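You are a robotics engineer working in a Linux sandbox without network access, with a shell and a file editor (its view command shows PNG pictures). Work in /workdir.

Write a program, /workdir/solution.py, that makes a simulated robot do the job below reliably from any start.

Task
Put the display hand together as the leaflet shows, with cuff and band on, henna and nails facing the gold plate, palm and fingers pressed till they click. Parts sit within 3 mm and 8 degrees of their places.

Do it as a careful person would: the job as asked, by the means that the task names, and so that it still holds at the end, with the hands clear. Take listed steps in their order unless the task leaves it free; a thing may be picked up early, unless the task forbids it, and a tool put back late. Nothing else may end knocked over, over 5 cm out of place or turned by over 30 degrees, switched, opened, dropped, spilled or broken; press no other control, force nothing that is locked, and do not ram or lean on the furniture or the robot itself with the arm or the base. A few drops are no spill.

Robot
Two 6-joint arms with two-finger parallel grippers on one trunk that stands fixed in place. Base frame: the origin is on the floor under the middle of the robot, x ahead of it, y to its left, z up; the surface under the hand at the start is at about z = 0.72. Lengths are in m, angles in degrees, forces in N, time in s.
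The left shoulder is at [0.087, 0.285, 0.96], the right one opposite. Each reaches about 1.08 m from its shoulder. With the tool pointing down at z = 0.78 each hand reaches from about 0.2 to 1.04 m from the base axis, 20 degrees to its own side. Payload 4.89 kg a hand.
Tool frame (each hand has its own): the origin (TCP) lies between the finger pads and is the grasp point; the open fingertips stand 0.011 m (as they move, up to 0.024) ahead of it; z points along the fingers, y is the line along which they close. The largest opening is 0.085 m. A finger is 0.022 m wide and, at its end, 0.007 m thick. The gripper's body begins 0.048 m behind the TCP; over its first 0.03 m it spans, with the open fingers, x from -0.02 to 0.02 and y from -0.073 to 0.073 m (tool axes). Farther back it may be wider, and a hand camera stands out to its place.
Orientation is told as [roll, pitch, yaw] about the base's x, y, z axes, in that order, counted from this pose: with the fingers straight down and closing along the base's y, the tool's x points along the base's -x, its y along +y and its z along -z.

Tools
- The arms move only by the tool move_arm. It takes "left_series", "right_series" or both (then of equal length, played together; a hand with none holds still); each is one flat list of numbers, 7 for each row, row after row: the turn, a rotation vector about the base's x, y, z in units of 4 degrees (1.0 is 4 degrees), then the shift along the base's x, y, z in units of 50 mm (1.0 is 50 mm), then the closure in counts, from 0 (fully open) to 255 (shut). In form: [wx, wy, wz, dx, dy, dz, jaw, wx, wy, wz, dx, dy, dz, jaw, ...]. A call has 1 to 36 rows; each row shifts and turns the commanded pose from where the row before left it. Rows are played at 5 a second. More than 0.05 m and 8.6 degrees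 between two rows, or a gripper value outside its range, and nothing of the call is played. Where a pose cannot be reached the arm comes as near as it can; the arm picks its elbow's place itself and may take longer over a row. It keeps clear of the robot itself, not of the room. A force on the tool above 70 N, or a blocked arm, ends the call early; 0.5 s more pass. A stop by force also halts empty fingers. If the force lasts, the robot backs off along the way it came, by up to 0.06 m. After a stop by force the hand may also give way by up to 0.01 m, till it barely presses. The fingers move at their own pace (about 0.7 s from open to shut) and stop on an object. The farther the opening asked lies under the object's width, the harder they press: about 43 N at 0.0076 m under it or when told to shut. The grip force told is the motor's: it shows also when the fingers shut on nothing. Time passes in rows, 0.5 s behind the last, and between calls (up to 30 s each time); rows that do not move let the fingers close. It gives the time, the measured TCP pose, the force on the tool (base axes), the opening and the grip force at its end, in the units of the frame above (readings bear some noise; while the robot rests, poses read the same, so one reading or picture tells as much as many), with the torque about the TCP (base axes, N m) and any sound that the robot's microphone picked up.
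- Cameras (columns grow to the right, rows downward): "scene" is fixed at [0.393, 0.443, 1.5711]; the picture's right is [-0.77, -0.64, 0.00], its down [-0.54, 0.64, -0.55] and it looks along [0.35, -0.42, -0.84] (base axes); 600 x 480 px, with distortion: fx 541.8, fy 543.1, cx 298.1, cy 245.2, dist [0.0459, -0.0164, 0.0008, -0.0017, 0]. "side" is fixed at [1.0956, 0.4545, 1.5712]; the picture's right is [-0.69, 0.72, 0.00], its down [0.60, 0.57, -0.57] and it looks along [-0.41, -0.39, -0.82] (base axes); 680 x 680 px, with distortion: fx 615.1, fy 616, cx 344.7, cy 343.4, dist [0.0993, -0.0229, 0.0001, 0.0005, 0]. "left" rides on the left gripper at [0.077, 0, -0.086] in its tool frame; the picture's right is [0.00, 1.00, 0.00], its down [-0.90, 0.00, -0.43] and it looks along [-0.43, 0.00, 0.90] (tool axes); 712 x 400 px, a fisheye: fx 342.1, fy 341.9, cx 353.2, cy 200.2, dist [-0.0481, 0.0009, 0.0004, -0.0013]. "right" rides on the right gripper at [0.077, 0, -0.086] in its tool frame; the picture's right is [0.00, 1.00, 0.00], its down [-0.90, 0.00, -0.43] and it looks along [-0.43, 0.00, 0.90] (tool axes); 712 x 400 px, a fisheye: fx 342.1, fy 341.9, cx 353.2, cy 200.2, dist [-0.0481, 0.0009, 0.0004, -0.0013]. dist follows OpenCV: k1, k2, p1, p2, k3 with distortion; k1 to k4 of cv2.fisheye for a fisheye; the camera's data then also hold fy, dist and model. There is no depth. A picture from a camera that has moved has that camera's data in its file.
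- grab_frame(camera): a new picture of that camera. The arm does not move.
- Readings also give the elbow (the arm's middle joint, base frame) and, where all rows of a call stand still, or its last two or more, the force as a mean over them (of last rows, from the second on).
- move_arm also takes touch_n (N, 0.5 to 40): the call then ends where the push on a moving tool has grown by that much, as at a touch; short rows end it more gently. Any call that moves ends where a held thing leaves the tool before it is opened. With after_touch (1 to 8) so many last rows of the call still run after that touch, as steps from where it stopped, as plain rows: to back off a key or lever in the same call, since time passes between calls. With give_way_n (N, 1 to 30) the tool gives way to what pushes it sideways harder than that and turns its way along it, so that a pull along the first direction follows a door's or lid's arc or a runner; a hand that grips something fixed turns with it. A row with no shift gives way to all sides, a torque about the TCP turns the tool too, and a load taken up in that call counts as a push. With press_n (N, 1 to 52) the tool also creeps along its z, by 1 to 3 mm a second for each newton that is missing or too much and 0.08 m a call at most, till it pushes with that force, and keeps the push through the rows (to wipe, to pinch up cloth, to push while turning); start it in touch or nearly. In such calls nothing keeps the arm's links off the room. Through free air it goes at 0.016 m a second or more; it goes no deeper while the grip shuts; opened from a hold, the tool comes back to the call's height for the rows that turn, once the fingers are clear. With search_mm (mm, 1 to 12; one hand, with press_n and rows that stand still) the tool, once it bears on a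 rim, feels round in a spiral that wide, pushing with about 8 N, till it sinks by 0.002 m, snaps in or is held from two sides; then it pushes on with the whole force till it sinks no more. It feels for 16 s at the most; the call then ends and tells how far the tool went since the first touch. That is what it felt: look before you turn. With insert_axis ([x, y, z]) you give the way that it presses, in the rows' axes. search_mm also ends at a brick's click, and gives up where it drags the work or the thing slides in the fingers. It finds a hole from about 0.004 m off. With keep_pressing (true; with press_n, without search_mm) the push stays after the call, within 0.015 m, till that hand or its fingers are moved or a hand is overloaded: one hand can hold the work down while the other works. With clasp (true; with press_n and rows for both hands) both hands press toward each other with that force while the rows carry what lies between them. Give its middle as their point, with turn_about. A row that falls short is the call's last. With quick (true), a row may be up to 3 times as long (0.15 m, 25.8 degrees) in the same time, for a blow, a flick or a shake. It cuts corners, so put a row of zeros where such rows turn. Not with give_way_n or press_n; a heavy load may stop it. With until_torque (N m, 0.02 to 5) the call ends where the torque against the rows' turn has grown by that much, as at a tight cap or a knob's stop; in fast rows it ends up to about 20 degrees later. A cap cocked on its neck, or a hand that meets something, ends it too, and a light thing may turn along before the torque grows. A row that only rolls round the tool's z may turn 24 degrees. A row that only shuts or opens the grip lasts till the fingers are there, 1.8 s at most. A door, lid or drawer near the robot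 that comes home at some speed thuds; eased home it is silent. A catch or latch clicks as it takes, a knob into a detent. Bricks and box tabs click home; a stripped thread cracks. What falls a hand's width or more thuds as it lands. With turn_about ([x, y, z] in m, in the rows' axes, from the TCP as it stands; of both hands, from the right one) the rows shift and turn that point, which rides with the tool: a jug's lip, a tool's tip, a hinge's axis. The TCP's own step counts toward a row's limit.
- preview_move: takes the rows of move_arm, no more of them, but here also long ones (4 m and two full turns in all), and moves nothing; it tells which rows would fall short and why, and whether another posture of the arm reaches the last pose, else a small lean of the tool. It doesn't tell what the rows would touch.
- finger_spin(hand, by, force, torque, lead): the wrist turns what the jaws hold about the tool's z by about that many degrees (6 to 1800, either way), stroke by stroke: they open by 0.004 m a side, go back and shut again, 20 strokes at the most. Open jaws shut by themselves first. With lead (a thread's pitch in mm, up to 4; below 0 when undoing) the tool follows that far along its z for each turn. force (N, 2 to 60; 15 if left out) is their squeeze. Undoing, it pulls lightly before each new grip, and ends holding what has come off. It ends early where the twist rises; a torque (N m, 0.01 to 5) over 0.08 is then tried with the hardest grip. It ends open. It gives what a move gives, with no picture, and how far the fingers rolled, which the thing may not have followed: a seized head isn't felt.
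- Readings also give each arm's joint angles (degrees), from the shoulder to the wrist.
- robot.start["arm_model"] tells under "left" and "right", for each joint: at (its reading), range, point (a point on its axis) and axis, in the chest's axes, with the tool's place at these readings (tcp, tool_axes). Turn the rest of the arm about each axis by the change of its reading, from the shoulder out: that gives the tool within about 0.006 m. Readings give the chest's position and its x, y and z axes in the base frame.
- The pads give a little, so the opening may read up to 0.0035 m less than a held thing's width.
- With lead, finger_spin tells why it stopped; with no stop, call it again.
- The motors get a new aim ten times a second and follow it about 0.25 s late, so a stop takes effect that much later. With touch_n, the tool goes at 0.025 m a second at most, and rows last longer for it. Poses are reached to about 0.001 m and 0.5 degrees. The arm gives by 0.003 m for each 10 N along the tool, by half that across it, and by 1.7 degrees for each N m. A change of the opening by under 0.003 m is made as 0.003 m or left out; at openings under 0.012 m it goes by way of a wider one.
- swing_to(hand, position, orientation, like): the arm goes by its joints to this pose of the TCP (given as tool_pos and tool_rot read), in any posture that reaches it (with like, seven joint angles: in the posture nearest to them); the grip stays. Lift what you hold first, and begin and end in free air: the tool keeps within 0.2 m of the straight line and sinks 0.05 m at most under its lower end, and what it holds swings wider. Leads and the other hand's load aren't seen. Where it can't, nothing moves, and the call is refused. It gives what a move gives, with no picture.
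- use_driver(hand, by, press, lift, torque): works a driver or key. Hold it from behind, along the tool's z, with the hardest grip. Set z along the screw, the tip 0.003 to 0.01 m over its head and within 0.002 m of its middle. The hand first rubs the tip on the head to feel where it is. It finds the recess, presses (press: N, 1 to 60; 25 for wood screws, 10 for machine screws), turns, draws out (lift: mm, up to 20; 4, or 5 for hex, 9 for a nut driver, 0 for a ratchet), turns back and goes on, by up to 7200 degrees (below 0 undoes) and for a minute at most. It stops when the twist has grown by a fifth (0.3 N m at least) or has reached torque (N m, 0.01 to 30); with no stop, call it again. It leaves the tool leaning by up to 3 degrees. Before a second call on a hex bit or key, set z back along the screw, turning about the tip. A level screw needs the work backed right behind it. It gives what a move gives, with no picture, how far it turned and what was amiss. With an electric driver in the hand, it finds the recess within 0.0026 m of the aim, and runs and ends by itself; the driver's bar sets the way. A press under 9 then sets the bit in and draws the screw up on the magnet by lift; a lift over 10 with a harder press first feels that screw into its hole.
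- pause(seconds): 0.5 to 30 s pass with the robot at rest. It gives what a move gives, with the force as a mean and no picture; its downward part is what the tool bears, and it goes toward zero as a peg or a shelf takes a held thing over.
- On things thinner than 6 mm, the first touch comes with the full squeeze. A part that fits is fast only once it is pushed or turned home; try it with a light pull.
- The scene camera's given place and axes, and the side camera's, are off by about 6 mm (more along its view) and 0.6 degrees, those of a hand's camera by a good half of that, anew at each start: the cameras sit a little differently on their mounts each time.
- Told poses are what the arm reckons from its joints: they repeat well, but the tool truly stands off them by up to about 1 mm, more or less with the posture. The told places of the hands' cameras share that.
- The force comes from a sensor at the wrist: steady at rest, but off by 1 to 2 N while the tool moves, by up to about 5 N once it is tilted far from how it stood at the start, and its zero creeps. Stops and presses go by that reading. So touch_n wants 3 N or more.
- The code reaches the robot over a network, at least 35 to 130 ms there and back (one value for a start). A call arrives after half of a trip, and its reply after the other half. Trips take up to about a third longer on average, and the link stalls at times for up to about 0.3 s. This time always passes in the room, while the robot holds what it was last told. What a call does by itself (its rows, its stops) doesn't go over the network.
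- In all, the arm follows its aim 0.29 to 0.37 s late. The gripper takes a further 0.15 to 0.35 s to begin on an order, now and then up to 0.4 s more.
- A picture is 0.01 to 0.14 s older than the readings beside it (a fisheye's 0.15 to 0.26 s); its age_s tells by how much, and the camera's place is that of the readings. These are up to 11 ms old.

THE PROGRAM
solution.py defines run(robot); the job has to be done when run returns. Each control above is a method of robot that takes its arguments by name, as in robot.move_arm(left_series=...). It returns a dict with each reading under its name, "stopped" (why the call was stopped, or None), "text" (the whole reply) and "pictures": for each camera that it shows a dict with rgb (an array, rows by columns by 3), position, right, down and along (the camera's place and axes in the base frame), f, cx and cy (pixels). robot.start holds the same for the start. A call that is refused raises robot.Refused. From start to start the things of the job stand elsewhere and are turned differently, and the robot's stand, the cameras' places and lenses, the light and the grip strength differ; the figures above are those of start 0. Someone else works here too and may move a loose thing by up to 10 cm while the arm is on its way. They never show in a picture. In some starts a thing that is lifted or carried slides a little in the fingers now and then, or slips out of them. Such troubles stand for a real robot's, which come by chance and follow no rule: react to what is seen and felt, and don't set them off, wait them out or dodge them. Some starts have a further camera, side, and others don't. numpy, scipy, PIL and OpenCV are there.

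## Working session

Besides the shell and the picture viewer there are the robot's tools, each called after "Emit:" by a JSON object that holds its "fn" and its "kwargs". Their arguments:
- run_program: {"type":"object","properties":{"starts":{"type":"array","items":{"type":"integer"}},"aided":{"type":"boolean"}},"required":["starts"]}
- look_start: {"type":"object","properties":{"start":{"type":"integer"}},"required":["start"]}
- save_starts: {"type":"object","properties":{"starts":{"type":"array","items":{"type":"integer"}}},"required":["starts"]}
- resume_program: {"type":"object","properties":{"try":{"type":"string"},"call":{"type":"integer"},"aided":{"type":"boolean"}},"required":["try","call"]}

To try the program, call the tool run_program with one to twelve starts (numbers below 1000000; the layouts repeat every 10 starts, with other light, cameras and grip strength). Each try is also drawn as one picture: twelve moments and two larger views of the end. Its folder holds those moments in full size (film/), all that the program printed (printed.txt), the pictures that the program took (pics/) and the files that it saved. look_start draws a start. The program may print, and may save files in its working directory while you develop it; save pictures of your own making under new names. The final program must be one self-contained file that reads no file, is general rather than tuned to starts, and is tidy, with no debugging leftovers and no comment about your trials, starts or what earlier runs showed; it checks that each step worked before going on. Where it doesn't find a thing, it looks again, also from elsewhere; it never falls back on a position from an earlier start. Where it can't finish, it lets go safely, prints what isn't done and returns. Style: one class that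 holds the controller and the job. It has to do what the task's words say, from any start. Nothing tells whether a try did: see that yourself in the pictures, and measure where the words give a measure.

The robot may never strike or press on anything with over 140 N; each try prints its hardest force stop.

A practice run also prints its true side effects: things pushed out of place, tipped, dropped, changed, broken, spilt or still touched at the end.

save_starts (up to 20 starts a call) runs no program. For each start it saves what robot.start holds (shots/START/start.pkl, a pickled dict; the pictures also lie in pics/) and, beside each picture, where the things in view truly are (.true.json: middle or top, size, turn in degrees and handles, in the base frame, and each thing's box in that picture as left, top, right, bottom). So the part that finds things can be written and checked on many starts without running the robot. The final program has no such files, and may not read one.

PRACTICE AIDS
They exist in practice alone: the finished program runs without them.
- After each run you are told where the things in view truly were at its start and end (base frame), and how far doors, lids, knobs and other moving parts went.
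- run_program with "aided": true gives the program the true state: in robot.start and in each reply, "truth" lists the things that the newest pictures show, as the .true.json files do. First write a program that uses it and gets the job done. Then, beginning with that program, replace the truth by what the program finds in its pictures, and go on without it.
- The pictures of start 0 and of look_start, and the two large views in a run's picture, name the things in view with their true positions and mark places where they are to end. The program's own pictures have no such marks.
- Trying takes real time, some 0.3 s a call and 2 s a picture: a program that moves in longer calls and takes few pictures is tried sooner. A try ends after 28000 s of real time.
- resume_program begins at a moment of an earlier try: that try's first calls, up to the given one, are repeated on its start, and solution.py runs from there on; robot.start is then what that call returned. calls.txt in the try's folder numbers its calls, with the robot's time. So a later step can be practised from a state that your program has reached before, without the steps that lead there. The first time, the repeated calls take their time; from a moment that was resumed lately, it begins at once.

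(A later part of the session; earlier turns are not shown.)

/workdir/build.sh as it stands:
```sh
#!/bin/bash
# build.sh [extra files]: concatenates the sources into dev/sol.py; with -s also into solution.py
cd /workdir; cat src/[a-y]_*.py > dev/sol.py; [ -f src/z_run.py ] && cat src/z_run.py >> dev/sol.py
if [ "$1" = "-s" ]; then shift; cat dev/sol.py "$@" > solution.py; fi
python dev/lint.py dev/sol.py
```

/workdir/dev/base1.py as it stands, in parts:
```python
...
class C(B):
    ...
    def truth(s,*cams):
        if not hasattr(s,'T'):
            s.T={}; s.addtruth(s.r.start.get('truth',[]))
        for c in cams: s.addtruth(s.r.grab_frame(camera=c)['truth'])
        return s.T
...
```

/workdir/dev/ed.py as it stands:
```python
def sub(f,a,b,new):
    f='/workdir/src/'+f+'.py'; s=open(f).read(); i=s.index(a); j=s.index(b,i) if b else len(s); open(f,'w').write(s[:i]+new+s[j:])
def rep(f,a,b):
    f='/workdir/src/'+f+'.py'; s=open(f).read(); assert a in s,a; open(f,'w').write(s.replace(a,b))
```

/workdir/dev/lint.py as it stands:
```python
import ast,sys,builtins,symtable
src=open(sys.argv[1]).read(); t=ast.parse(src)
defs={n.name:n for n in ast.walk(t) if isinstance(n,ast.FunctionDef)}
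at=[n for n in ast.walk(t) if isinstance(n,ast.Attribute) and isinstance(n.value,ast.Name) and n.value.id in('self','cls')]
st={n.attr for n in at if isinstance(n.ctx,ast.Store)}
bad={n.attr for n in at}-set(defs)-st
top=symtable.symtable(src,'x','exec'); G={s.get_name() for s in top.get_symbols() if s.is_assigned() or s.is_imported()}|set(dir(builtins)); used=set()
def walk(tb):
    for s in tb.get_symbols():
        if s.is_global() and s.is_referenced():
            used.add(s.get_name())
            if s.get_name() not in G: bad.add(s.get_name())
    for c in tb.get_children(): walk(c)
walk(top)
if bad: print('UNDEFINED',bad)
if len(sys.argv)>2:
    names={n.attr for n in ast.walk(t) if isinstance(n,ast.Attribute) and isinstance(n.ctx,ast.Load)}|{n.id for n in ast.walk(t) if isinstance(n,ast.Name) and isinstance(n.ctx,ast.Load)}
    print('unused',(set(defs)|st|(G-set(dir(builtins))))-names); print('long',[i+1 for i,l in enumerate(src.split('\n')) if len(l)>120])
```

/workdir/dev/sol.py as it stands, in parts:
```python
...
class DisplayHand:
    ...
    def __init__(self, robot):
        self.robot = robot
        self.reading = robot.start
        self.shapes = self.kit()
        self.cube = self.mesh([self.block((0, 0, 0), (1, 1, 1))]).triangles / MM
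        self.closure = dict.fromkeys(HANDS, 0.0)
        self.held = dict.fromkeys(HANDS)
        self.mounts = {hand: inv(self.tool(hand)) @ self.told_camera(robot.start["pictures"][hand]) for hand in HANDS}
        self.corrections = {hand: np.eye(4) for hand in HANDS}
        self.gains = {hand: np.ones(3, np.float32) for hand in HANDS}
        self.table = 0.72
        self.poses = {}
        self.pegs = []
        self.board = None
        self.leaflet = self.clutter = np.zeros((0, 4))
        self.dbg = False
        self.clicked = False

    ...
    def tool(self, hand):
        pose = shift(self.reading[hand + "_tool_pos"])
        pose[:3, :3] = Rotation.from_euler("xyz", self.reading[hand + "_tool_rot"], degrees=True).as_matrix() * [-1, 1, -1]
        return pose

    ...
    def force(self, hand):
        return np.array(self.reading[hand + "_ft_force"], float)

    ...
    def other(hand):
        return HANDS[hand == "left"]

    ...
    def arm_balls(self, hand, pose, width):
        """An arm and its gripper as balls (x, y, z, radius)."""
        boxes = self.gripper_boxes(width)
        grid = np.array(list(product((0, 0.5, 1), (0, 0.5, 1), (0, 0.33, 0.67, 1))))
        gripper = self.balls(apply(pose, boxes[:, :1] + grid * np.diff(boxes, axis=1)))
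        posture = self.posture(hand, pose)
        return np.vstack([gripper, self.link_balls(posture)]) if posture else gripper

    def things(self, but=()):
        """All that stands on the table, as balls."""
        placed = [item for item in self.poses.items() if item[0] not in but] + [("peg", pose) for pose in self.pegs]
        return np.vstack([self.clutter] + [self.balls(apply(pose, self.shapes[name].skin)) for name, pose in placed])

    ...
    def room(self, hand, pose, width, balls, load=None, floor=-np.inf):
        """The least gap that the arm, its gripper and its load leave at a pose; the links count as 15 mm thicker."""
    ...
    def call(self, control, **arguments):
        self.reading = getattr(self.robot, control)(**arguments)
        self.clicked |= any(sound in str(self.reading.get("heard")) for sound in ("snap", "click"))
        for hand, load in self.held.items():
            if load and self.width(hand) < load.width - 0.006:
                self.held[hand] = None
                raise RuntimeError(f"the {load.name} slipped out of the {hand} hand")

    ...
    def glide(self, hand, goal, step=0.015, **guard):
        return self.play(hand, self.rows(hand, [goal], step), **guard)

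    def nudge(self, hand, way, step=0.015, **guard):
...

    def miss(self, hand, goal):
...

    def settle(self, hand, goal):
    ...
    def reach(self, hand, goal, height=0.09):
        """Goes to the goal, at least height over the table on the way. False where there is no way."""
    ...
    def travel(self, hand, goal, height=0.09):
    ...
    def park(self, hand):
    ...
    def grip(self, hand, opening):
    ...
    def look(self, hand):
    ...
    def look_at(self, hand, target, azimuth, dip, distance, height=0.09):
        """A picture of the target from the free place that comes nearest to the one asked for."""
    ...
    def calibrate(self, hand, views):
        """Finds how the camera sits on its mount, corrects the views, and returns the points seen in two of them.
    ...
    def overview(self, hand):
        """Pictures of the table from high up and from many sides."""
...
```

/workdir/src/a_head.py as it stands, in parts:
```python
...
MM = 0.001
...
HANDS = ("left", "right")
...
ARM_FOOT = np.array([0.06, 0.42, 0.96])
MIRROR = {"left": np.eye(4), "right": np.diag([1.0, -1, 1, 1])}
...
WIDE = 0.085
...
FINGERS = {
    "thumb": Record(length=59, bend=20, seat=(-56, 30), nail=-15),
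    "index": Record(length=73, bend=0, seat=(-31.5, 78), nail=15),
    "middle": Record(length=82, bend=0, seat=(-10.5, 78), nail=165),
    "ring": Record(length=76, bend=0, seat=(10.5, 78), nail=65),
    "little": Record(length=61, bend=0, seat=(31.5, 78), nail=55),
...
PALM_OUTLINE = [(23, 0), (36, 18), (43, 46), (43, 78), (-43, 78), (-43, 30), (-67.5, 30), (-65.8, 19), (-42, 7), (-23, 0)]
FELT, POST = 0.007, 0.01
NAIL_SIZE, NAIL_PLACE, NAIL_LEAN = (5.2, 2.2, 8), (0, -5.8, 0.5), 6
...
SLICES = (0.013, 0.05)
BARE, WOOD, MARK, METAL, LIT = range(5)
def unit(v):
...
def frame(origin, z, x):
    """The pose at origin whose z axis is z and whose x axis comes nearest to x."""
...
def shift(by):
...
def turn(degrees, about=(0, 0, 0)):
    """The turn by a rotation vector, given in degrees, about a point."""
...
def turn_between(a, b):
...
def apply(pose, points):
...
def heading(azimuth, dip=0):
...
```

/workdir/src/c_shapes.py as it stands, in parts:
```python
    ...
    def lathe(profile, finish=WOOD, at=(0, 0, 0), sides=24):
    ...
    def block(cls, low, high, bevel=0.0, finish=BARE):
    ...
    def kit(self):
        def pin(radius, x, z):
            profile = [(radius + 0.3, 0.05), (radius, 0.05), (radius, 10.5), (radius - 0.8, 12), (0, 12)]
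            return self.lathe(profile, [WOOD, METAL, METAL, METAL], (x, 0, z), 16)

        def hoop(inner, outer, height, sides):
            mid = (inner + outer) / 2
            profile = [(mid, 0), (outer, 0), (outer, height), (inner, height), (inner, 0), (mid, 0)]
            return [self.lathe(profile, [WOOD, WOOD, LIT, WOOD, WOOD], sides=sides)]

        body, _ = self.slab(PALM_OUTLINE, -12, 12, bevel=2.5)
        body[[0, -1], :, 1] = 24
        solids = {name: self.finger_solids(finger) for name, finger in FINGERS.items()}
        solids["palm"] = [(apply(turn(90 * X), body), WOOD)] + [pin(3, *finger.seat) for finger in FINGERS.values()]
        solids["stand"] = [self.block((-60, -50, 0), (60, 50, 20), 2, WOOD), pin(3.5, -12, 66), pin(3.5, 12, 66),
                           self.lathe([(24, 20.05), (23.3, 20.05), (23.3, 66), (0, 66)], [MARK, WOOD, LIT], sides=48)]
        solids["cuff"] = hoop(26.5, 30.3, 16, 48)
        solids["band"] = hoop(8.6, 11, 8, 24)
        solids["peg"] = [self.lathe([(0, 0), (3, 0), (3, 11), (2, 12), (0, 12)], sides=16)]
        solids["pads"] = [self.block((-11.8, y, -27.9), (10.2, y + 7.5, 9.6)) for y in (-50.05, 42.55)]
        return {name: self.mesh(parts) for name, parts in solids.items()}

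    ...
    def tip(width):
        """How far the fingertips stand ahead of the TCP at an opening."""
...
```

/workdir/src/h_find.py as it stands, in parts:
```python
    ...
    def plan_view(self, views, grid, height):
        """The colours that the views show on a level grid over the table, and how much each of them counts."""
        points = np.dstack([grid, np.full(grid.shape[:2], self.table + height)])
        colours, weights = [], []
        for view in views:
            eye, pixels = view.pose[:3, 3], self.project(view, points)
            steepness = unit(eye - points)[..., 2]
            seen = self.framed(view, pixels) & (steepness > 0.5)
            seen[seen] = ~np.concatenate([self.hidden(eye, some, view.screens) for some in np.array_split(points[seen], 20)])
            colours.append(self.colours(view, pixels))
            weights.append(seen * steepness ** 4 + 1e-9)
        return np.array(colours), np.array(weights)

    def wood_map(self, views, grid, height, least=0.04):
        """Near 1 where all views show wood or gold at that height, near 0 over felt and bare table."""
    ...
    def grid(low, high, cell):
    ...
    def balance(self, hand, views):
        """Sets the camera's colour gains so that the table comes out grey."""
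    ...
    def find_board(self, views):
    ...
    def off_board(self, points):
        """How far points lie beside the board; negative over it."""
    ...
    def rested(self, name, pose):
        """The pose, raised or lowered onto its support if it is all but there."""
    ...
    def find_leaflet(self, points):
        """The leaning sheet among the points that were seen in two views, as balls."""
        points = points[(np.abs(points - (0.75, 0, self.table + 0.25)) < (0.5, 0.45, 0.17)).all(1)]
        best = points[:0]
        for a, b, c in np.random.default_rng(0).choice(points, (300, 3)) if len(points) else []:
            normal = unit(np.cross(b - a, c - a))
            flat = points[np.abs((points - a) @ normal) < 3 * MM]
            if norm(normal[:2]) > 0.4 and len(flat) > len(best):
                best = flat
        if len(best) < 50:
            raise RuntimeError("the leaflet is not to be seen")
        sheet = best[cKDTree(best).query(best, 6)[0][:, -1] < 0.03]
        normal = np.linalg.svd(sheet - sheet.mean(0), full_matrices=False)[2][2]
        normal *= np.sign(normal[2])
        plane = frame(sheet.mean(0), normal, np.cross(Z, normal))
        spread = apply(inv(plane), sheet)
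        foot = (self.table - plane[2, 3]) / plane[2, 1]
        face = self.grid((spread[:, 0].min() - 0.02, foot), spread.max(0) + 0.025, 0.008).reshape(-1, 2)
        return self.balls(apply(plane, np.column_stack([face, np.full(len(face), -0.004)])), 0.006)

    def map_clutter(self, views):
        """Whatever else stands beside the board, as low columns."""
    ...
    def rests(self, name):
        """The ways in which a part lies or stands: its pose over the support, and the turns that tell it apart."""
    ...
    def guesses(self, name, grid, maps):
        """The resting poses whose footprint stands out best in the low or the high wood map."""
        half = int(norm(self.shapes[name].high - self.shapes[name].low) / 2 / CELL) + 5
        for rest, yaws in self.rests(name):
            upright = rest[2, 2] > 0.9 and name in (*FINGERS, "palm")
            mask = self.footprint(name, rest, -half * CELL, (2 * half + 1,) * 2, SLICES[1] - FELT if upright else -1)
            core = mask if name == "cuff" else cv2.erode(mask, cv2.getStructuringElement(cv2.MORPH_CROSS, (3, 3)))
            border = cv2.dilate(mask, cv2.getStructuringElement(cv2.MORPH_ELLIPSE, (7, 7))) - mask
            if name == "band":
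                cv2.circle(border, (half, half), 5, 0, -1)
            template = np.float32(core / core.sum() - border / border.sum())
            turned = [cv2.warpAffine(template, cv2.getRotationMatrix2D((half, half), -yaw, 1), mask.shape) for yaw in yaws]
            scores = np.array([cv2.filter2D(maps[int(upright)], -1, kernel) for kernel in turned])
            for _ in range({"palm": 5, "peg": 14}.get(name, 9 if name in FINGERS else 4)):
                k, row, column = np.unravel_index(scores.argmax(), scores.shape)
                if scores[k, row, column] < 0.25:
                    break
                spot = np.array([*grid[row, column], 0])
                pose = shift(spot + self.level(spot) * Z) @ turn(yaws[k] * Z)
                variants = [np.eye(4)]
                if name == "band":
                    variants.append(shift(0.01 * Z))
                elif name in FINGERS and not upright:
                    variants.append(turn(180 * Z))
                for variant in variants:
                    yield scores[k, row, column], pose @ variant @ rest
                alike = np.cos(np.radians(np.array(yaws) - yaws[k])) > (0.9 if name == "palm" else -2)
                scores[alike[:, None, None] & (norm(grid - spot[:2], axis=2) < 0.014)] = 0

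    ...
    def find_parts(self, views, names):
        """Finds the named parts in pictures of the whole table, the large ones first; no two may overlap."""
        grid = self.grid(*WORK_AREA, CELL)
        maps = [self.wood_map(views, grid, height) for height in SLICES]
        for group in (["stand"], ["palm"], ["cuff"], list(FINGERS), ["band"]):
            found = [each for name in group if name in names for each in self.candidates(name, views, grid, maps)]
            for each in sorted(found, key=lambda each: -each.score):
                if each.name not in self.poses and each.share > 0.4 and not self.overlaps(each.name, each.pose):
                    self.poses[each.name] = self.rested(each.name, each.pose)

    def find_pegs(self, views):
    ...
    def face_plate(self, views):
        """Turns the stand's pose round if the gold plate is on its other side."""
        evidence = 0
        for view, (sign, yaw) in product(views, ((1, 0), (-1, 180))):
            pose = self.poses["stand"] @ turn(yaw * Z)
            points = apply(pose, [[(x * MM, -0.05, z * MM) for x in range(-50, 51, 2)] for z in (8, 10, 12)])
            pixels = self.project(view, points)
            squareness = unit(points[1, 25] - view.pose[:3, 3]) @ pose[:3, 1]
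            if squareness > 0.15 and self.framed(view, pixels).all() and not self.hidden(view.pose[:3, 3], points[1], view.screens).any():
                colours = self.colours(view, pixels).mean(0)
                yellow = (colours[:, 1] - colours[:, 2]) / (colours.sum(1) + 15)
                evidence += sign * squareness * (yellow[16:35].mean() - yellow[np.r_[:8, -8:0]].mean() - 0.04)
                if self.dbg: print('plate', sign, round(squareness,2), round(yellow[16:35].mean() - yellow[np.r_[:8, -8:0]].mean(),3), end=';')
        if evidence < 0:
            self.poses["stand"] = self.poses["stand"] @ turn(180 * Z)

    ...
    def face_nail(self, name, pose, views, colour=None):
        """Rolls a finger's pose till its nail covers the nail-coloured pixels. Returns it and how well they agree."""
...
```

View /workdir/w/a.png

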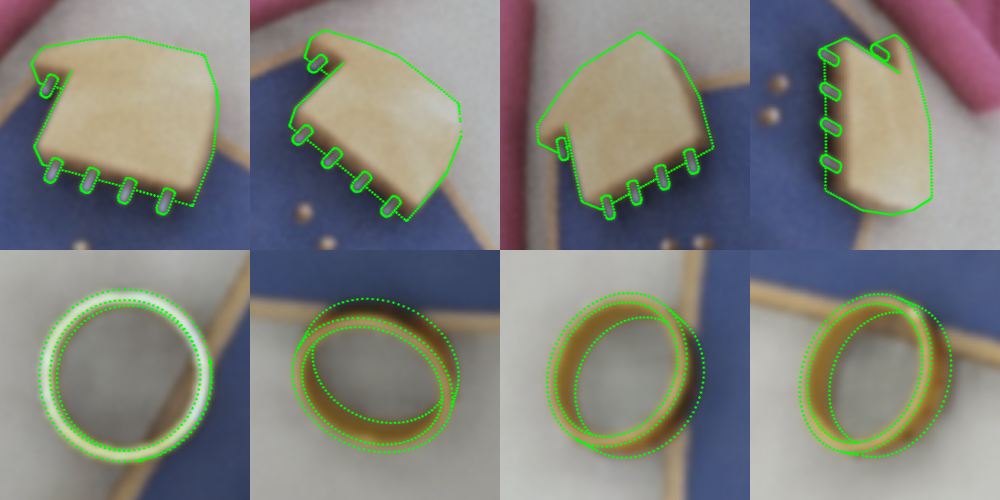

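```bash
cd /workdir/dev; python - <<'E'
from ed import *
rep('h_find','''        maps = [self.wood_map(views, grid, height) for height in SLICES]
''','''        free = cKDTree(self.leaflet[self.leaflet[:, 2] > self.table + 0.015, :2]).query(grid)[0] > 0.006
        maps = [self.wood_map(views, grid, height) * free for height in SLICES]
''')
rep('h_find','steepness ** 4','steepness ** 2')
rep('h_find','< 0.25:','< 0.12:')
rep('h_find','"palm": 5','"palm": 10')
rep('h_find','spread.max(0) + 0.025','spread.max(0)[:2] + (0.02, 0.04)')
rep('h_find','''                if self.dbg: print('plate', sign, round(squareness,2), round(yellow[16:35].mean() - yellow[np.r_[:8, -8:0]].mean(),3), end=';')
''','')
rep('b_init','        self.dbg = False\n','        self.fitted = {}\n        self.tries = 0\n        self.chance = np.random.default_rng(0)\n')
rep('c_shapes','''        solids["pads"]''','''        solids["post"] = [self.lathe([(0, -10), (10, -10), (10, 0), (6, 0), (6, 5), (0, 5)])]
        solids["pads"]''')
rep('c_shapes','''self.block((-60, -50, 0), (60, 50, 20), 2, WOOD), pin(3.5, -12, 66), pin(3.5, 12, 66),''','''self.block((-59.6, -49.6, 0.5), (59.6, 49.6, 20), 2, WOOD), pin(3.5, -11.5, 66), pin(3.5, 11.5, 66),''')
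rep('c_shapes','[(24, 20.05), (23.3, 20.05), (23.3, 66), (0, 66)]','[(25, 20.05), (24.2, 20.05), (22.5, 65.7), (0, 66)]')
rep('c_shapes','hoop(26.5, 30.3, 16, 48)','hoop(26.3, 29.9, 15.5, 48)')
rep('c_shapes','hoop(8.6, 11, 8, 24)','hoop(8.5, 10.7, 8, 24)')
E
cd ..; cat > src/i_handle.py <<'E'
    # ---- Picking up, setting down, handing over ----

    def middle(self, name):
        return apply(self.poses[name], self.shapes[name].middle)

    def upright(self, name):
        return self.poses[name][2, 2] > 0.9

    def confirm(self, name, views):
        """Measures a part anew. The last view must show it about where it was."""
        shape, screens = self.shapes[name], self.screens([name])
        pose, _ = self.fit(shape, self.poses[name], views, (4, 4, 0.5, 1.5, 1.5, 5), screens=screens)
        _, share = self.fit(shape, pose, views[-1:], (1,) * 6, (3,), screens)
        self.log("confirm", name, pose, share)
        if share < 0.35:
            raise RuntimeError(f"the {name} is not where it was")
        self.poses[name] = pose
        if name in FINGERS:
            rolled, agreement = self.face_nail(name, pose, views)
            if agreement > 0.5:
                self.poses[name] = rolled

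    def pinch(self, contact, across, up, lean, depth, width):
        """The tool's pose to close across a contact point, with the pads' lowest corner this deep under it."""
        cos, sin = np.cos(np.radians(lean)), abs(np.sin(np.radians(lean)))
        aside = max(0.011 - depth / (cos + sin), 0) * min(abs(lean) / 35, 1)
        back = (depth - (0.011 - aside) * sin) / cos
        return (frame(contact, -up, np.cross(up, across)) @ turn(lean * Y)
                @ shift((np.sign(lean) * aside, 0, back - self.tip(width))))

    @staticmethod
    def fitting_grasp(name):
        """How the right hand holds the palm or a finger to fit it: the tool's pose in the part's frame."""
        if name == "palm":
            return frame((0.012, 0, 0.07), -Z, X)
        if name == "thumb":
            return frame((-0.01, 0, 0.054), -Z, -X)
        return frame((FINGERS[name].length - 3) * MM * Z, -Z, X)

    def grasps(self, name, for_fitting):
        """Ways to take a part where it is, each with a cost."""
        pose = self.poses[name]
        if for_fitting and name in (*FINGERS, "palm"):
            width = WIDTHS.get(name, WIDTHS["shaft"])
            yield Record(pose=pose @ self.fitting_grasp(name), width=width, opening=width + 0.018, cost=0, direct=True)
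        elif self.upright(name):
            height, depth = {"stand": (52, 15), "palm": (62, 15), "cuff": (9, 7), "band": (4.5, 3.3)}.get(name, (45, 10))
            width = WIDTHS.get(name, WIDTHS["shaft"])
            flat = name in ("palm", "thumb")
            leans = [0] if for_fitting else [0, 10, -10, 20, -20, 30, -30, 38, -38, 46, -46]
            for yaw, lean in product(range(90, 450, 180 if flat else 15), leans):
                across = pose[:3, :3] @ heading(yaw)
                grasp = self.pinch(apply(pose, height * MM * Z), across, pose[:3, 2], lean, depth * MM, width)
                yield Record(pose=grasp, width=width, opening=width + 0.016, cost=abs(lean) / 10, direct=for_fitting)
        elif name == "palm":
            up = pose[:3, 1] * np.sign(pose[2, 1])
            for side, lean in product((1, -1), (0, 10, -10)):
                contact = apply(pose, (-0.021, 0, 0.039)) + 0.008 * up
                grasp = self.pinch(contact, side * pose[:3, 2], up, lean, 0.004, 0.078)
                yield Record(pose=grasp, width=0.078, opening=WIDE, cost=abs(lean) / 5, direct=True)
        else:
            axis = pose[:3, 2]
            across = unit(np.cross(Z, axis))
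            places = [8, 3, 13] + [place for place in (30, 40, 50) if name != "thumb"]
            for place, side, lean, spare in product(places, (1, -1), (0, 15, 30, -10), (0.014, 0.007)):
                width = WIDTHS["collar" if place < 16 else "shaft"]
                grasp = self.pinch(apply(pose, place * MM * Z), side * across, np.cross(axis, across), -side * lean,
                                   width / 2 - 0.002, width)
                cost = abs(place - 8) / 6 + abs(lean) / 15 + (spare < 0.01) + 0.5 * (grasp[:3, 0] @ axis > 0)
                yield Record(pose=grasp, width=width, opening=width + spare, cost=cost, direct=place < 16)

    def room_above(self, hand, pose, grasp, balls):
        """The least gap on the way straight down to a pose and while the jaws close there."""
        gap = self.room(hand, pose, grasp.width, balls, floor=self.table - 0.004)
        for rise in (0, 0.015, 0.04, 0.1):
            if gap > 0:
                gap = min(gap, self.room(hand, shift(rise * Z) @ pose, grasp.opening, balls))
        return gap

    def free_grasps(self, hand, name, for_fitting=False):
        """The grasps that the hand can make: first the roomy ones by their cost, then the tight ones."""
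        balls, ranked, tight = self.things([name, "post"] if name == "band" else [name]), [], []
        for grasp in self.grasps(name, for_fitting):
            posture = self.posture(hand, grasp.pose)
            if posture:
                grasp.cost += (posture.wrist[2] / 150) ** 2 + 0.4 * self.tries * self.chance.random()
                ranked.append(grasp)
        for grasp in sorted(ranked, key=lambda grasp: grasp.cost):
            grasp.gap = self.room_above(hand, grasp.pose, grasp, balls)
            if grasp.gap > 3 * MM:
                yield grasp
            elif grasp.gap > 0:
                tight.append(grasp)
        yield from sorted(tight, key=lambda grasp: -grasp.gap)

    def take_hold(self, hand, name, pose, width):
        """Closes the jaws on a part that is at this pose."""
        self.grip(hand, 0)
        self.log("hold", name, self.width(hand), self.force(hand))
        if abs(self.width(hand) - width) > 0.004:
            raise RuntimeError(f"the {hand} hand has no proper hold of the {name}")
        self.held[hand] = Record(name=name, pose=inv(self.tool(hand)) @ pose, width=self.width(hand))

    def let_go(self, hand, spare=0.014):
        load, self.held[hand] = self.held[hand], None
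        pose = self.tool(hand) @ load.pose
        self.grip(hand, load.width + spare)
        return pose

    def pick(self, hand, name, grasp):
        self.park(self.other(hand))
        self.grip(hand, WIDE)
        expected = self.poses[name]
        self.travel(hand, shift(0.1 * Z) @ grasp.pose)
        views = []
        for rise in (0.04, 0):
            views.append(self.look(hand))
            self.confirm(name, views)
            pose = self.poses[name]
            if not self.upright(name) and self.shapes[name].round:
                pose = frame(pose[:3, 3], pose[:3, 2], expected[:3, 0])
            goal = shift(rise * Z) @ self.rested(name, pose) @ inv(expected) @ grasp.pose
            if not rise:
                self.grip(hand, grasp.opening)
                self.settle(hand, shift(0.035 * Z) @ goal)
            self.glide(hand, goal, 0.004, touch_n=7)
            if self.miss(hand, goal) > 0.003:
                raise RuntimeError(f"something is in the way over the {name}")
        self.take_hold(hand, name, self.poses[name], grasp.width)
        pose = self.poses.pop(name)
        self.nudge(hand, 0.03 * Z, 0.005)
        if name == "band" and pose[2, 3] > self.level(pose[:3, 3]) + POST / 2:
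            self.poses["post"] = pose

    def levelled(self, name, pose):
        """The resting pose, over the origin, that comes nearest to how a part is turned now."""
        if name in FINGERS and abs(pose[2, 2]) < 0.7:
            up = unit(pose[2, :3] * [1, 1, 0]) - 0.035 * Z
        else:
            up = max((rest[2, :3] for rest, _ in self.rests(name)), key=lambda up: up @ pose[2, :3])
        level = np.eye(4)
        level[:3, :3] = Rotation.align_vectors([Z], [pose[:3, :3] @ up])[0].as_matrix() @ pose[:3, :3]
        level = level @ shift(-self.shapes[name].middle)
        return shift(-apply(level, self.shapes[name].skin)[:, 2].min() * Z) @ level

    def free_place(self, hand, name, pose, grasp):
        """A clear resting pose for a part, in reach of both arms, where the hand can set it down with this grasp."""
        shape, balls = self.shapes[name], self.things([name])
        level = self.levelled(name, pose)
        radius = norm(apply(level, shape.skin)[:, :2], axis=1).max()
        spots = self.grid((0.3, -0.04), (0.72, 0.34), 0.02).reshape(-1, 2)
        spots = np.column_stack([spots, np.zeros(len(spots))])
        spots = spots[(cKDTree(balls[:, :2]).query(spots[:, :2])[0] > radius + 0.04)
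                      & (np.abs(self.off_board(spots)) > radius + 0.005)
                      & (norm((spots - apply(MIRROR["right"], ARM_FOOT))[:, :2], axis=1) < 0.82)]
        spots = spots[np.argsort(norm(spots[:, :2] - (BENCH if name == "stand" else SHELF), axis=1))]
        facing = 180 - np.degrees(np.arctan2(level[1, 0], level[0, 0]))
        for yaw, spot in product((0, 15, -15, 45, -45, 90, -90, 135, -135, 180), spots[self.tries * 3:][:30:5]):
            goal = shift(spot + self.level(spot) * Z) @ turn((facing + yaw) * Z) @ level
            if self.room_above(hand, goal @ inv(pose) @ grasp.pose, grasp, balls) > 3 * MM:
                return goal
        return None

    def set_down(self, hand, goal):
        name = self.held[hand].name
        goal = goal @ inv(self.held[hand].pose)
        self.travel(hand, shift(0.035 * Z) @ goal, 0.03)
        self.glide(hand, shift(-0.006 * Z) @ goal, 0.002, touch_n=5)
        self.log("set_down", name, (self.tool(hand) - goal)[:3, 3] / MM)
        if self.tool(hand)[2, 3] > goal[2, 3] + 0.012:
            raise RuntimeError(f"something lies where the {name} was to go")
        self.poses[name] = self.rested(name, self.let_go(hand))
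        self.nudge(hand, 0.08 * Z)

    def carry_near(self, name):
        """The left hand brings a part to where the right one can work on it."""
        for grasp in islice(self.free_grasps("left", name), 12):
            goal = self.free_place("left", name, self.poses[name], grasp)
            if goal is not None:
                self.pick("left", name, grasp)
                return self.set_down("left", goal)
        raise RuntimeError(f"no way to bring the {name} near")

    def meeting_places(self, name):
        """Poses in the air where the right hand can take what the left one holds, the easiest first."""
        load, grasp, balls = self.held["left"], self.fitting_grasp(name), self.things()
        ranked = []
        for x, y, height, azimuth, dip, roll in product((0.56, 0.63), (0.03, 0.1), (0.15, 0.2), range(-180, -29, 30),
                                                        (-15, -35, -55), range(0, 360, 30)):
            pose = frame((x, y, self.table + height), heading(azimuth, dip), Z) @ turn(roll * Z)
            postures = [self.posture("left", pose @ inv(load.pose)), self.posture("right", pose @ grasp)]
            if all(postures):
                strain = sum(norm((posture.wrist - (0, 90, 0)) / (60, 50, 130)) ** 4 for posture in postures)
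                ranked.append((strain + 4 * height, pose))
        for _, pose in sorted(ranked, key=lambda each: each[0])[:300]:
            giving, taking = pose @ inv(load.pose), pose @ grasp
            left = np.vstack([balls, self.arm_balls("left", giving, load.width)])
            if (all(self.room("left", giving @ shift(-back * Z), WIDE, balls, load, self.table + 0.04) > 0.02
                    and self.room("right", taking @ shift(-back * Z), WIDE, balls, None, self.table + 0.04) > 0.02
                    for back in (0, 0.07)) and self.room("right", taking @ shift(-0.03 * Z), 0.04, left) > 0.015):
                yield pose

    def hand_over(self, name):
        """The right hand takes the palm or a finger from the left one, the way it is to be fitted."""
        shape, load, grasp = self.shapes[name], self.held["left"], self.fitting_grasp(name)
        width = WIDTHS.get(name, WIDTHS["shaft"])
        self.grip("right", width + 0.03)
        for _ in range(3):
            for pose in islice(self.meeting_places(name), 0, 40, 8):
                if self.reach("left", pose @ inv(load.pose), 0.04) and self.reach("right", pose @ grasp @ shift(-0.06 * Z), 0.04):
                    break
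            else:
                break
            views = [self.look(hand) for hand in HANDS]
            pose, share = self.refit(shape, self.tool("left") @ load.pose, views)
            self.log("handover", name, pose, share, (pose - self.tool("left") @ load.pose)[:3, 3] / MM)
            if share < 0.3:
                raise RuntimeError(f"the {name} is not to be made out in the left hand")
            if name in FINGERS:
                pose, agreement = self.face_nail(name, pose, views)
                self.log("nail", name, agreement, turn_between(self.tool("left") @ load.pose, pose) @ pose[:3, 2])
            load.pose = inv(self.tool("left")) @ pose
            if not self.reach("right", pose @ grasp @ shift(-0.042 * Z), 0.04):
                self.park("right")
                continue
            views[1] = self.look("right")
            pose, _ = self.fit(shape, pose, views[1:], (1, 1, 1, 0.3, 0.3, 0.3), (5, 3))
            if name in FINGERS:
                pose, agreement = self.face_nail(name, pose, views[1:])
                self.log("nail", name, agreement, turn_between(self.tool("left") @ load.pose, pose) @ pose[:3, 2])
            self.grip("right", width + 0.016)
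            self.glide("right", pose @ grasp, 0.005, touch_n=8)
            if self.miss("right", pose @ grasp) > 0.004:
                raise RuntimeError(f"the right hand met the {name} on its way")
            self.settle("right", pose @ grasp)
            self.take_hold("right", name, pose, width)
            self.let_go("left")
            return self.glide("left", self.tool("left") @ shift(-0.07 * Z))
        raise RuntimeError(f"no place to hand the {name} over")

    def refit(self, shape, guess, views, screens=()):
        """Fits a held part, which may have slid in the jaws."""
        best = self.fit(shape, guess, views, (5, 5, 5, 5, 5, 5), (14, 8, 5, 3), screens)
        return best

    def take(self, name):
        """Gets a part into the right hand, the way it is to be fitted."""
        for _ in range(10):
            grasp = next(self.free_grasps("right", name, True), None) if self.upright(name) else None
            if grasp:
                return self.pick("right", name, grasp)
            grasp = next(self.free_grasps("left", name), None)
            if grasp and grasp.direct:
                self.pick("left", name, grasp)
                return self.hand_over(name)
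            if grasp:
                self.carry_near(name)
            else:
                self.make_reachable(name)
        raise RuntimeError(f"the {name} stays out of reach")

    def make_reachable(self, name):
        raise RuntimeError(f"the {name} is out of reach")

E
cat > src/k_job.py <<'E'
    # ---- Fitting the parts ----

    def seat(self, name):
        """The part that this one sits on, and the pose that it has there."""
        if name in FINGERS:
            support, (x, z) = "palm", FINGERS[name].seat
        else:
            support, x, z = {"cuff": ("stand", 0, 20), "palm": ("stand", 0, 66), "band": ("ring", 0, 16)}[name]
        pose = self.poses["stand"].copy()
        pose[:3, 3] = apply(self.poses[support], (x * MM, 0, z * MM))
        return support, frame(pose[:3, 3], Z, pose[:3, 0])

    def watch(self, point, aside=0, distance=0.17):
        """The left camera looks at a point from the side of the gold plate."""
        x, y = self.poses["stand"][:2, 1]
        self.grip("left", WIDE)
        return self.look_at("left", point, np.degrees(np.arctan2(y, x)) + aside, 25, distance, 0.02)

    def register(self, view, support, focus):
        """Shifts a view so that it shows the support, around the focus, just where it is known to be."""
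        load = self.held["right"]
        screens = self.screens([support])
        if load:
            screens.append(apply(self.tool("right") @ load.pose, self.shapes[load.name].triangles))
        pose, share = self.fit(self.shapes[support], self.poses[support], [view], (2, 2, 2, 0.01, 0.01, 0.01), (8, 5, 3),
                               screens, focus)
        self.log("register", support, (pose - self.poses[support])[:3, 3] / MM, share)
        if share < 0.25:
            raise RuntimeError(f"the {support} is not where it was")
        correction = self.poses[support] @ inv(pose)
        return Record(**{**vars(view), "pose": correction @ view.pose, "screens": apply(correction, view.screens)})

    def align(self, name, support, hover, focus):
        """Brings the part in the right hand to hover over its seat, by what both cameras show."""
        load = self.held["right"]
        for _ in range(5):
            self.settle("right", hover @ inv(load.pose))
            views = [self.register(self.look(hand), support, focus) for hand in HANDS]
            pose, share = self.refit(self.shapes[name], self.tool("right") @ load.pose, views, self.screens())
            self.log("align", name, pose, share, (pose - hover)[:3, 3] / MM, turn_between(hover, pose))
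            if share < 0.25:
                raise RuntimeError(f"the {name} is not to be made out in the right hand")
            load.pose = inv(self.tool("right")) @ pose
            if norm(pose[:3, 3] - hover[:3, 3]) < MM and norm(turn_between(hover, pose)) < 1.5:
                break
        self.settle("right", hover @ inv(load.pose))

    def lower_on(self, name):
        """Lowers the part in the right hand till it hangs just over its seat."""
        support, seat = self.seat(name)
        load = self.held["right"]
        height = {"cuff": 0.058, "band": 0.06}.get(name, 0.012)
        if name in ("cuff", "band"):
            seat = frame(seat[:3, 3], Z, (frame(seat[:3, 3], -Z, seat[:3, 0]) @ load.pose)[:3, 0])
        top, hover = seat[:3, 3] + height * Z, shift((height + 0.018) * Z) @ seat
        self.watch(top)
        self.travel("right", shift(0.015 * Z) @ hover @ inv(load.pose), 0.04)
        for x, y in ((0, 0), (0, 0), (0.7, 0), (-0.7, 0), (0, 0.7), (0, -0.7)):
            self.align(name, support, shift((x * MM, y * MM, 0)) @ hover, top)
            for rise, step in ((height + 0.003, 0.004), (0.003, 0.0015)):
                goal = shift((x * MM, y * MM, rise)) @ seat @ inv(load.pose)
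                if not self.nudge("right", (goal - self.tool("right"))[2, 3] * Z, step, touch_n=5):
                    break
                if rise > height:
                    self.settle("right", goal)
            short = (self.tool("right") @ load.pose - seat)[2, 3]
            self.log("lowered", name, short / MM, self.force("right"), self.reading["stopped"])
            if short < 0.007:
                return
            self.nudge("right", (height + 0.018 - short) * Z)
        raise RuntimeError(f"the {name} doesn't go onto its seat")

    def push(self, limit):
        """Pushes down with the right hand till it clicks, the force is reached or the grip slides."""
        rest, start = self.force("right")[2], self.tool("right")[2, 3]
        while not self.clicked and self.force("right")[2] - rest < limit and start - self.tool("right")[2, 3] < 0.008:
            self.nudge("right", -1.5 * MM * Z)
            self.log("push", round(self.force("right")[2] - rest, 1), round((start - self.tool("right")[2, 3]) / MM, 1), self.reading.get("heard"))

    def holds_fast(self, rest):
        """Whether the part in the right hand stands a light pull."""
        slack = None
        for _ in range(40):
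            push = self.force("right")[2] - rest
            if push < -3.5:
                return True
            if slack is None and push < 1:
                slack = self.tool("right")[2, 3]
            if slack is not None and self.tool("right")[2, 3] > slack + 0.003:
                break
            self.nudge("right", max(0.8, push / 5) * MM * Z)
        return False

    def press_home(self, name):
        self.call("pause", seconds=0.5)
        rest = self.force("right")[2]
        self.push(28)
        fast = self.holds_fast(rest)
        self.log("pressed", name, self.clicked, fast)
        self.poses[name] = self.let_go("right")
        self.nudge("right", 0.045 * Z)
        if not fast:
            raise RuntimeError(f"the {name} doesn't click")

    def inspect_seated(self, name):
        """Measures a part on its seat. Returns how far it is shifted (mm) and turned (degrees) from there."""
        support, seat = self.seat(name)
        views = [self.register(self.look(hand), support, seat[:3, 3]) for hand in HANDS]
        pose, share = self.fit(self.shapes[name], seat, views, (2, 2, 2, 3, 3, 5), screens=self.screens([name]))
        agreement = 1
        if name in FINGERS:
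            pose, agreement = self.face_nail(name, pose, views)
            self.log("nails", [round(turn_between(seat, self.face_nail(name, pose, [view])[0])[2], 1) for view in views])
        self.poses[name] = pose
        self.log("seated", name, pose, share, agreement, (pose - seat)[:3, 3] / MM, turn_between(seat, pose))
        return (pose - seat)[:3, 3] / MM, turn_between(seat, pose)

    def mount(self, name):
        self.take(name)
        self.clicked = False
        self.lower_on(name)
        if name == "palm":
            self.press_home(name)
        else:
            self.poses[name] = self.let_go("right", 0.01)
            self.nudge("right", {"cuff": 0.07, "band": 0.08}.get(name, 0.04) * Z)
        if name in FINGERS:
            self.watch(self.middle(name) + 0.01 * Z)
            for _ in range(4):
                _, spin = self.inspect_seated(name)
                seat = self.seat(name)[1]
                self.glide("right", seat @ turn(np.clip(spin[2], -25, 25) * Z) @ self.fitting_grasp(name), 0.005, touch_n=6)
                self.take_hold("right", name, self.poses[name], WIDTHS["shaft"])
                self.glide("right", seat @ self.fitting_grasp(name))
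                if abs(spin[2]) < 3:
                    break
                self.let_go("right", 0.01)
                self.nudge("right", 0.04 * Z)
            self.press_home(name)
        self.inspect_seated(name)
        self.fitted[name] = inv(self.poses["stand"]) @ self.poses[name]

    def place_stand(self):
        for _ in range(3):
            if norm(self.poses["stand"][:2, 3] - BENCH) > 0.12 or self.poses["stand"][1, 1] > -0.9:
                self.carry_near("stand")
                views = [self.watch(self.middle("stand"), aside, 0.22) for aside in (-35, 35)]
                self.confirm("stand", views)
                self.face_plate(views)

    def first_look(self):
        for hand in HANDS:
            self.nudge(hand, max(0.001, self.table + 0.33 - self.tool(hand)[2, 3]) * Z)
        points = []
        for hand in HANDS[::-1]:
            views = self.overview(hand)
            points.append(self.calibrate(hand, views))
            self.balance(hand, views)
        self.leaflet = self.find_leaflet(np.vstack(points))
        self.find_board(views)
        self.find_parts(views, ["stand", "palm", "cuff", "band", *FINGERS])
        self.find_pegs(views)
        self.map_clutter(views)
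        self.face_plate(views)
        for name in FINGERS:
            self.poses[name] = self.face_nail(name, self.poses[name], views)[0]

    def log(self, *items):
        pass

E
cd dev; python - <<'E'
from ed import *
rep('a_head','FELT, POST =','''WIDTHS = {"stand": 0.0467, "cuff": 0.06, "band": 0.0215, "palm": 0.024, "collar": 0.0185, "shaft": 0.015}
BENCH, SHELF = (0.4, 0.28), (0.56, 0.24)
FELT, POST =''')
E
cat > dbg.py <<'E'


import pickle, traceback, time as _t
np.set_printoptions(precision=2, suppress=True, linewidth=200)
def _key(t): return t['name'].split()[1] if t['name'].startswith('wooden') else t['name'].split()[-1]
class Spy:
    def __init__(s, robot): s.r = robot; s.start = robot.start; s.Refused = robot.Refused; s.truth = {}; s.n = 0; s.add(robot.start)
    def add(s, r): s.truth.update({_key(t): t for t in r.get('truth', [])}); return r
    def __getattr__(s, k):
        def f(**a): s.n += 1; return s.add(getattr(s.r, k)(**a))
        return f
class Dbg(DisplayHand):
    nfit = 0
    def log(s, *items):
        o = []
        for it in items:
            if isinstance(it, np.ndarray) and it.shape == (4, 4):
                t = s.robot.truth.get(items[1]); m = apply(it, s.shapes[items[1]].middle)
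                o.append(f"err{((m - t['centre']) / MM).round(1)} yaw {np.degrees(np.arctan2(it[1, 0], it[0, 0])):.1f}/{t['yaw']:.0f} tilt {np.degrees(np.arccos(min(1,it[2, 2]))):.1f}/{t.get('tilt')}" if t else f"at{(m / MM).round(1)}")
            else: o.append(f"{it:.4g}" if isinstance(it, (float, np.floating)) else str(it)[:90])
        with open('log.txt', 'a') as f: print(f"{s.robot.n} f{s.nfit}", *o, file=f)
    def fit(s, shape, guess, views, *a, **k):
        r = super().fit(shape, guess, views, *a, **k)
        if not any(f.name == 'candidates' for f in traceback.extract_stack(limit=3)):
            s.nfit += 1; name = [n for n, v in s.shapes.items() if v is shape][0]
            pickle.dump((name, guess, [Record(**{**vars(v), 'image': v.image.clip(0, 255).round().astype(np.uint8)}) for v in views], a, k, r, s.robot.truth, s.poses), open(f'fit{s.nfit}.pkl', 'wb'))
        return r
    def save(s):
        pickle.dump({k: v for k, v in vars(s).items() if k not in ('robot', 'shapes', 'reading')}, open(f'state{s.robot.n}.pkl', 'wb')); s.log('STATE')
    def load(s, f): vars(s).update(pickle.load(open(f, 'rb'))); s.robot.n = int(f.split('state')[-1][:-4])
    def mount(s, name): s.call('pause', seconds=0.5); s.save(); s.log('MOUNT', name, s.reading['time']); return super().mount(name)
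E
cat > x3.py <<'E'
def run(robot):
    d=Dbg(Spy(robot)); d.first_look(); d.call('pause',seconds=.5); d.save()
    d.place_stand(); d.carry_near('band')
    for n in ['cuff','palm',*FINGERS,'band']: d.mount(n)
E
cd ..; ./build.sh -s dev/dbg.py dev/x3.py
```

```text
(no output)
```

Emit:
{"fn": "run_program", "kwargs": {"starts": [1], "aided": true}}

```text
start 1: the program crashed; ended at 410 s after 207 calls; force stops 0; side effects: dh palm is still touched; picture: runs/017_start1/film.png
truly, at the start (base frame, m): wrist stand middle [0.8, 0.127, 0.766], turned -9.0 degrees; jewelled cuff middle [0.968, 0.113, 0.735], turned 107.0 degrees; wedding band middle [1.04, 0.09, 0.741], turned 180.0 degrees; wooden palm middle [0.813, -0.06, 0.739], turned -164.0 degrees; wooden thumb middle [0.685, -0.075, 0.736], turned -85.0 degrees; wooden index finger middle [0.494, 0.102, 0.735], turned 28.0 degrees; wooden middle finger middle [0.61, 0.09, 0.768], turned 100.0 degrees; wooden ring finger middle [0.463, -0.068, 0.735], turned 20.0 degrees; wooden little finger middle [0.53, -0.054, 0.735], turned 22.0 degrees; display hand leaflet middle [0.79, -0.232, 0.853], turned 180.0 degrees; teal pile middle [0.321, -0.088, 0.77], turned 0.0 degrees; folded baby t-shirt middle [0.323, -0.081, 0.75], turned 1.0 degrees; folded baby t-shirt middle [0.321, -0.085, 0.73], turned -1.0 degrees
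truly, at the end (base frame, m): wrist stand middle [0.4, 0.28, 0.759], turned -165.0 degrees; jewelled cuff middle [0.4, 0.28, 0.748], turned -102.0 degrees; wedding band middle [0.401, 0.14, 0.724], turned 20.0 degrees; wooden palm middle [0.813, -0.06, 0.769], turned -164.0 degrees; wooden thumb middle [0.685, -0.075, 0.736], turned -85.0 degrees; wooden index finger middle [0.494, 0.102, 0.735], turned 28.0 degrees; wooden middle finger middle [0.61, 0.09, 0.768], turned 100.0 degrees; wooden ring finger middle [0.463, -0.068, 0.735], turned 20.0 degrees; wooden little finger middle [0.53, -0.054, 0.735], turned 22.0 degrees; blue felt board middle [0.79, 0.02, 0.731], turned 180.0 degrees; display hand leaflet middle [0.79, -0.232, 0.853], turned 180.0 degrees; pink washing basket middle [1.26, -0.085, 0.75], turned 0.0 degrees; yellow baby t-shirt middle [1.265, -0.08, 0.756], its own corners (two of the hem, then the upper outer ends) [[1.285, -0.113, 0.731], [1.221, -0.128, 0.726], [1.205, -0.121, 0.725], [1.315, -0.014, 0.725]], the middle of its top edge [1.229, -0.091, 0.758], 21% lying open
Traceback (most recent call last):
  File "solution.py", line 1384, in run
    for n in ['cuff','palm',*FINGERS,'band']: d.mount(n)
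                                              ~~~~~~~^^^
  File "solution.py", line 1380, in mount
    def mount(s, name): s.call('pause', seconds=0.5); s.save(); s.log('MOUNT', name, s.reading['time']); return super().mount(name)
                                                                                                                ~~~~~~~~~~~~~^^^^^^
  File "solution.py", line 1298, in mount
    self.take(name)
    ~~~~~~~~~^^^^^^
  File "solution.py", line 1170, in take
    return self.hand_over(name)
           ~~~~~~~~~~~~~~^^^^^^
  File "solution.py", line 1154, in hand_over
    raise RuntimeError(f"no place to hand the {name} over")
RuntimeError: no place to hand the palm over
```

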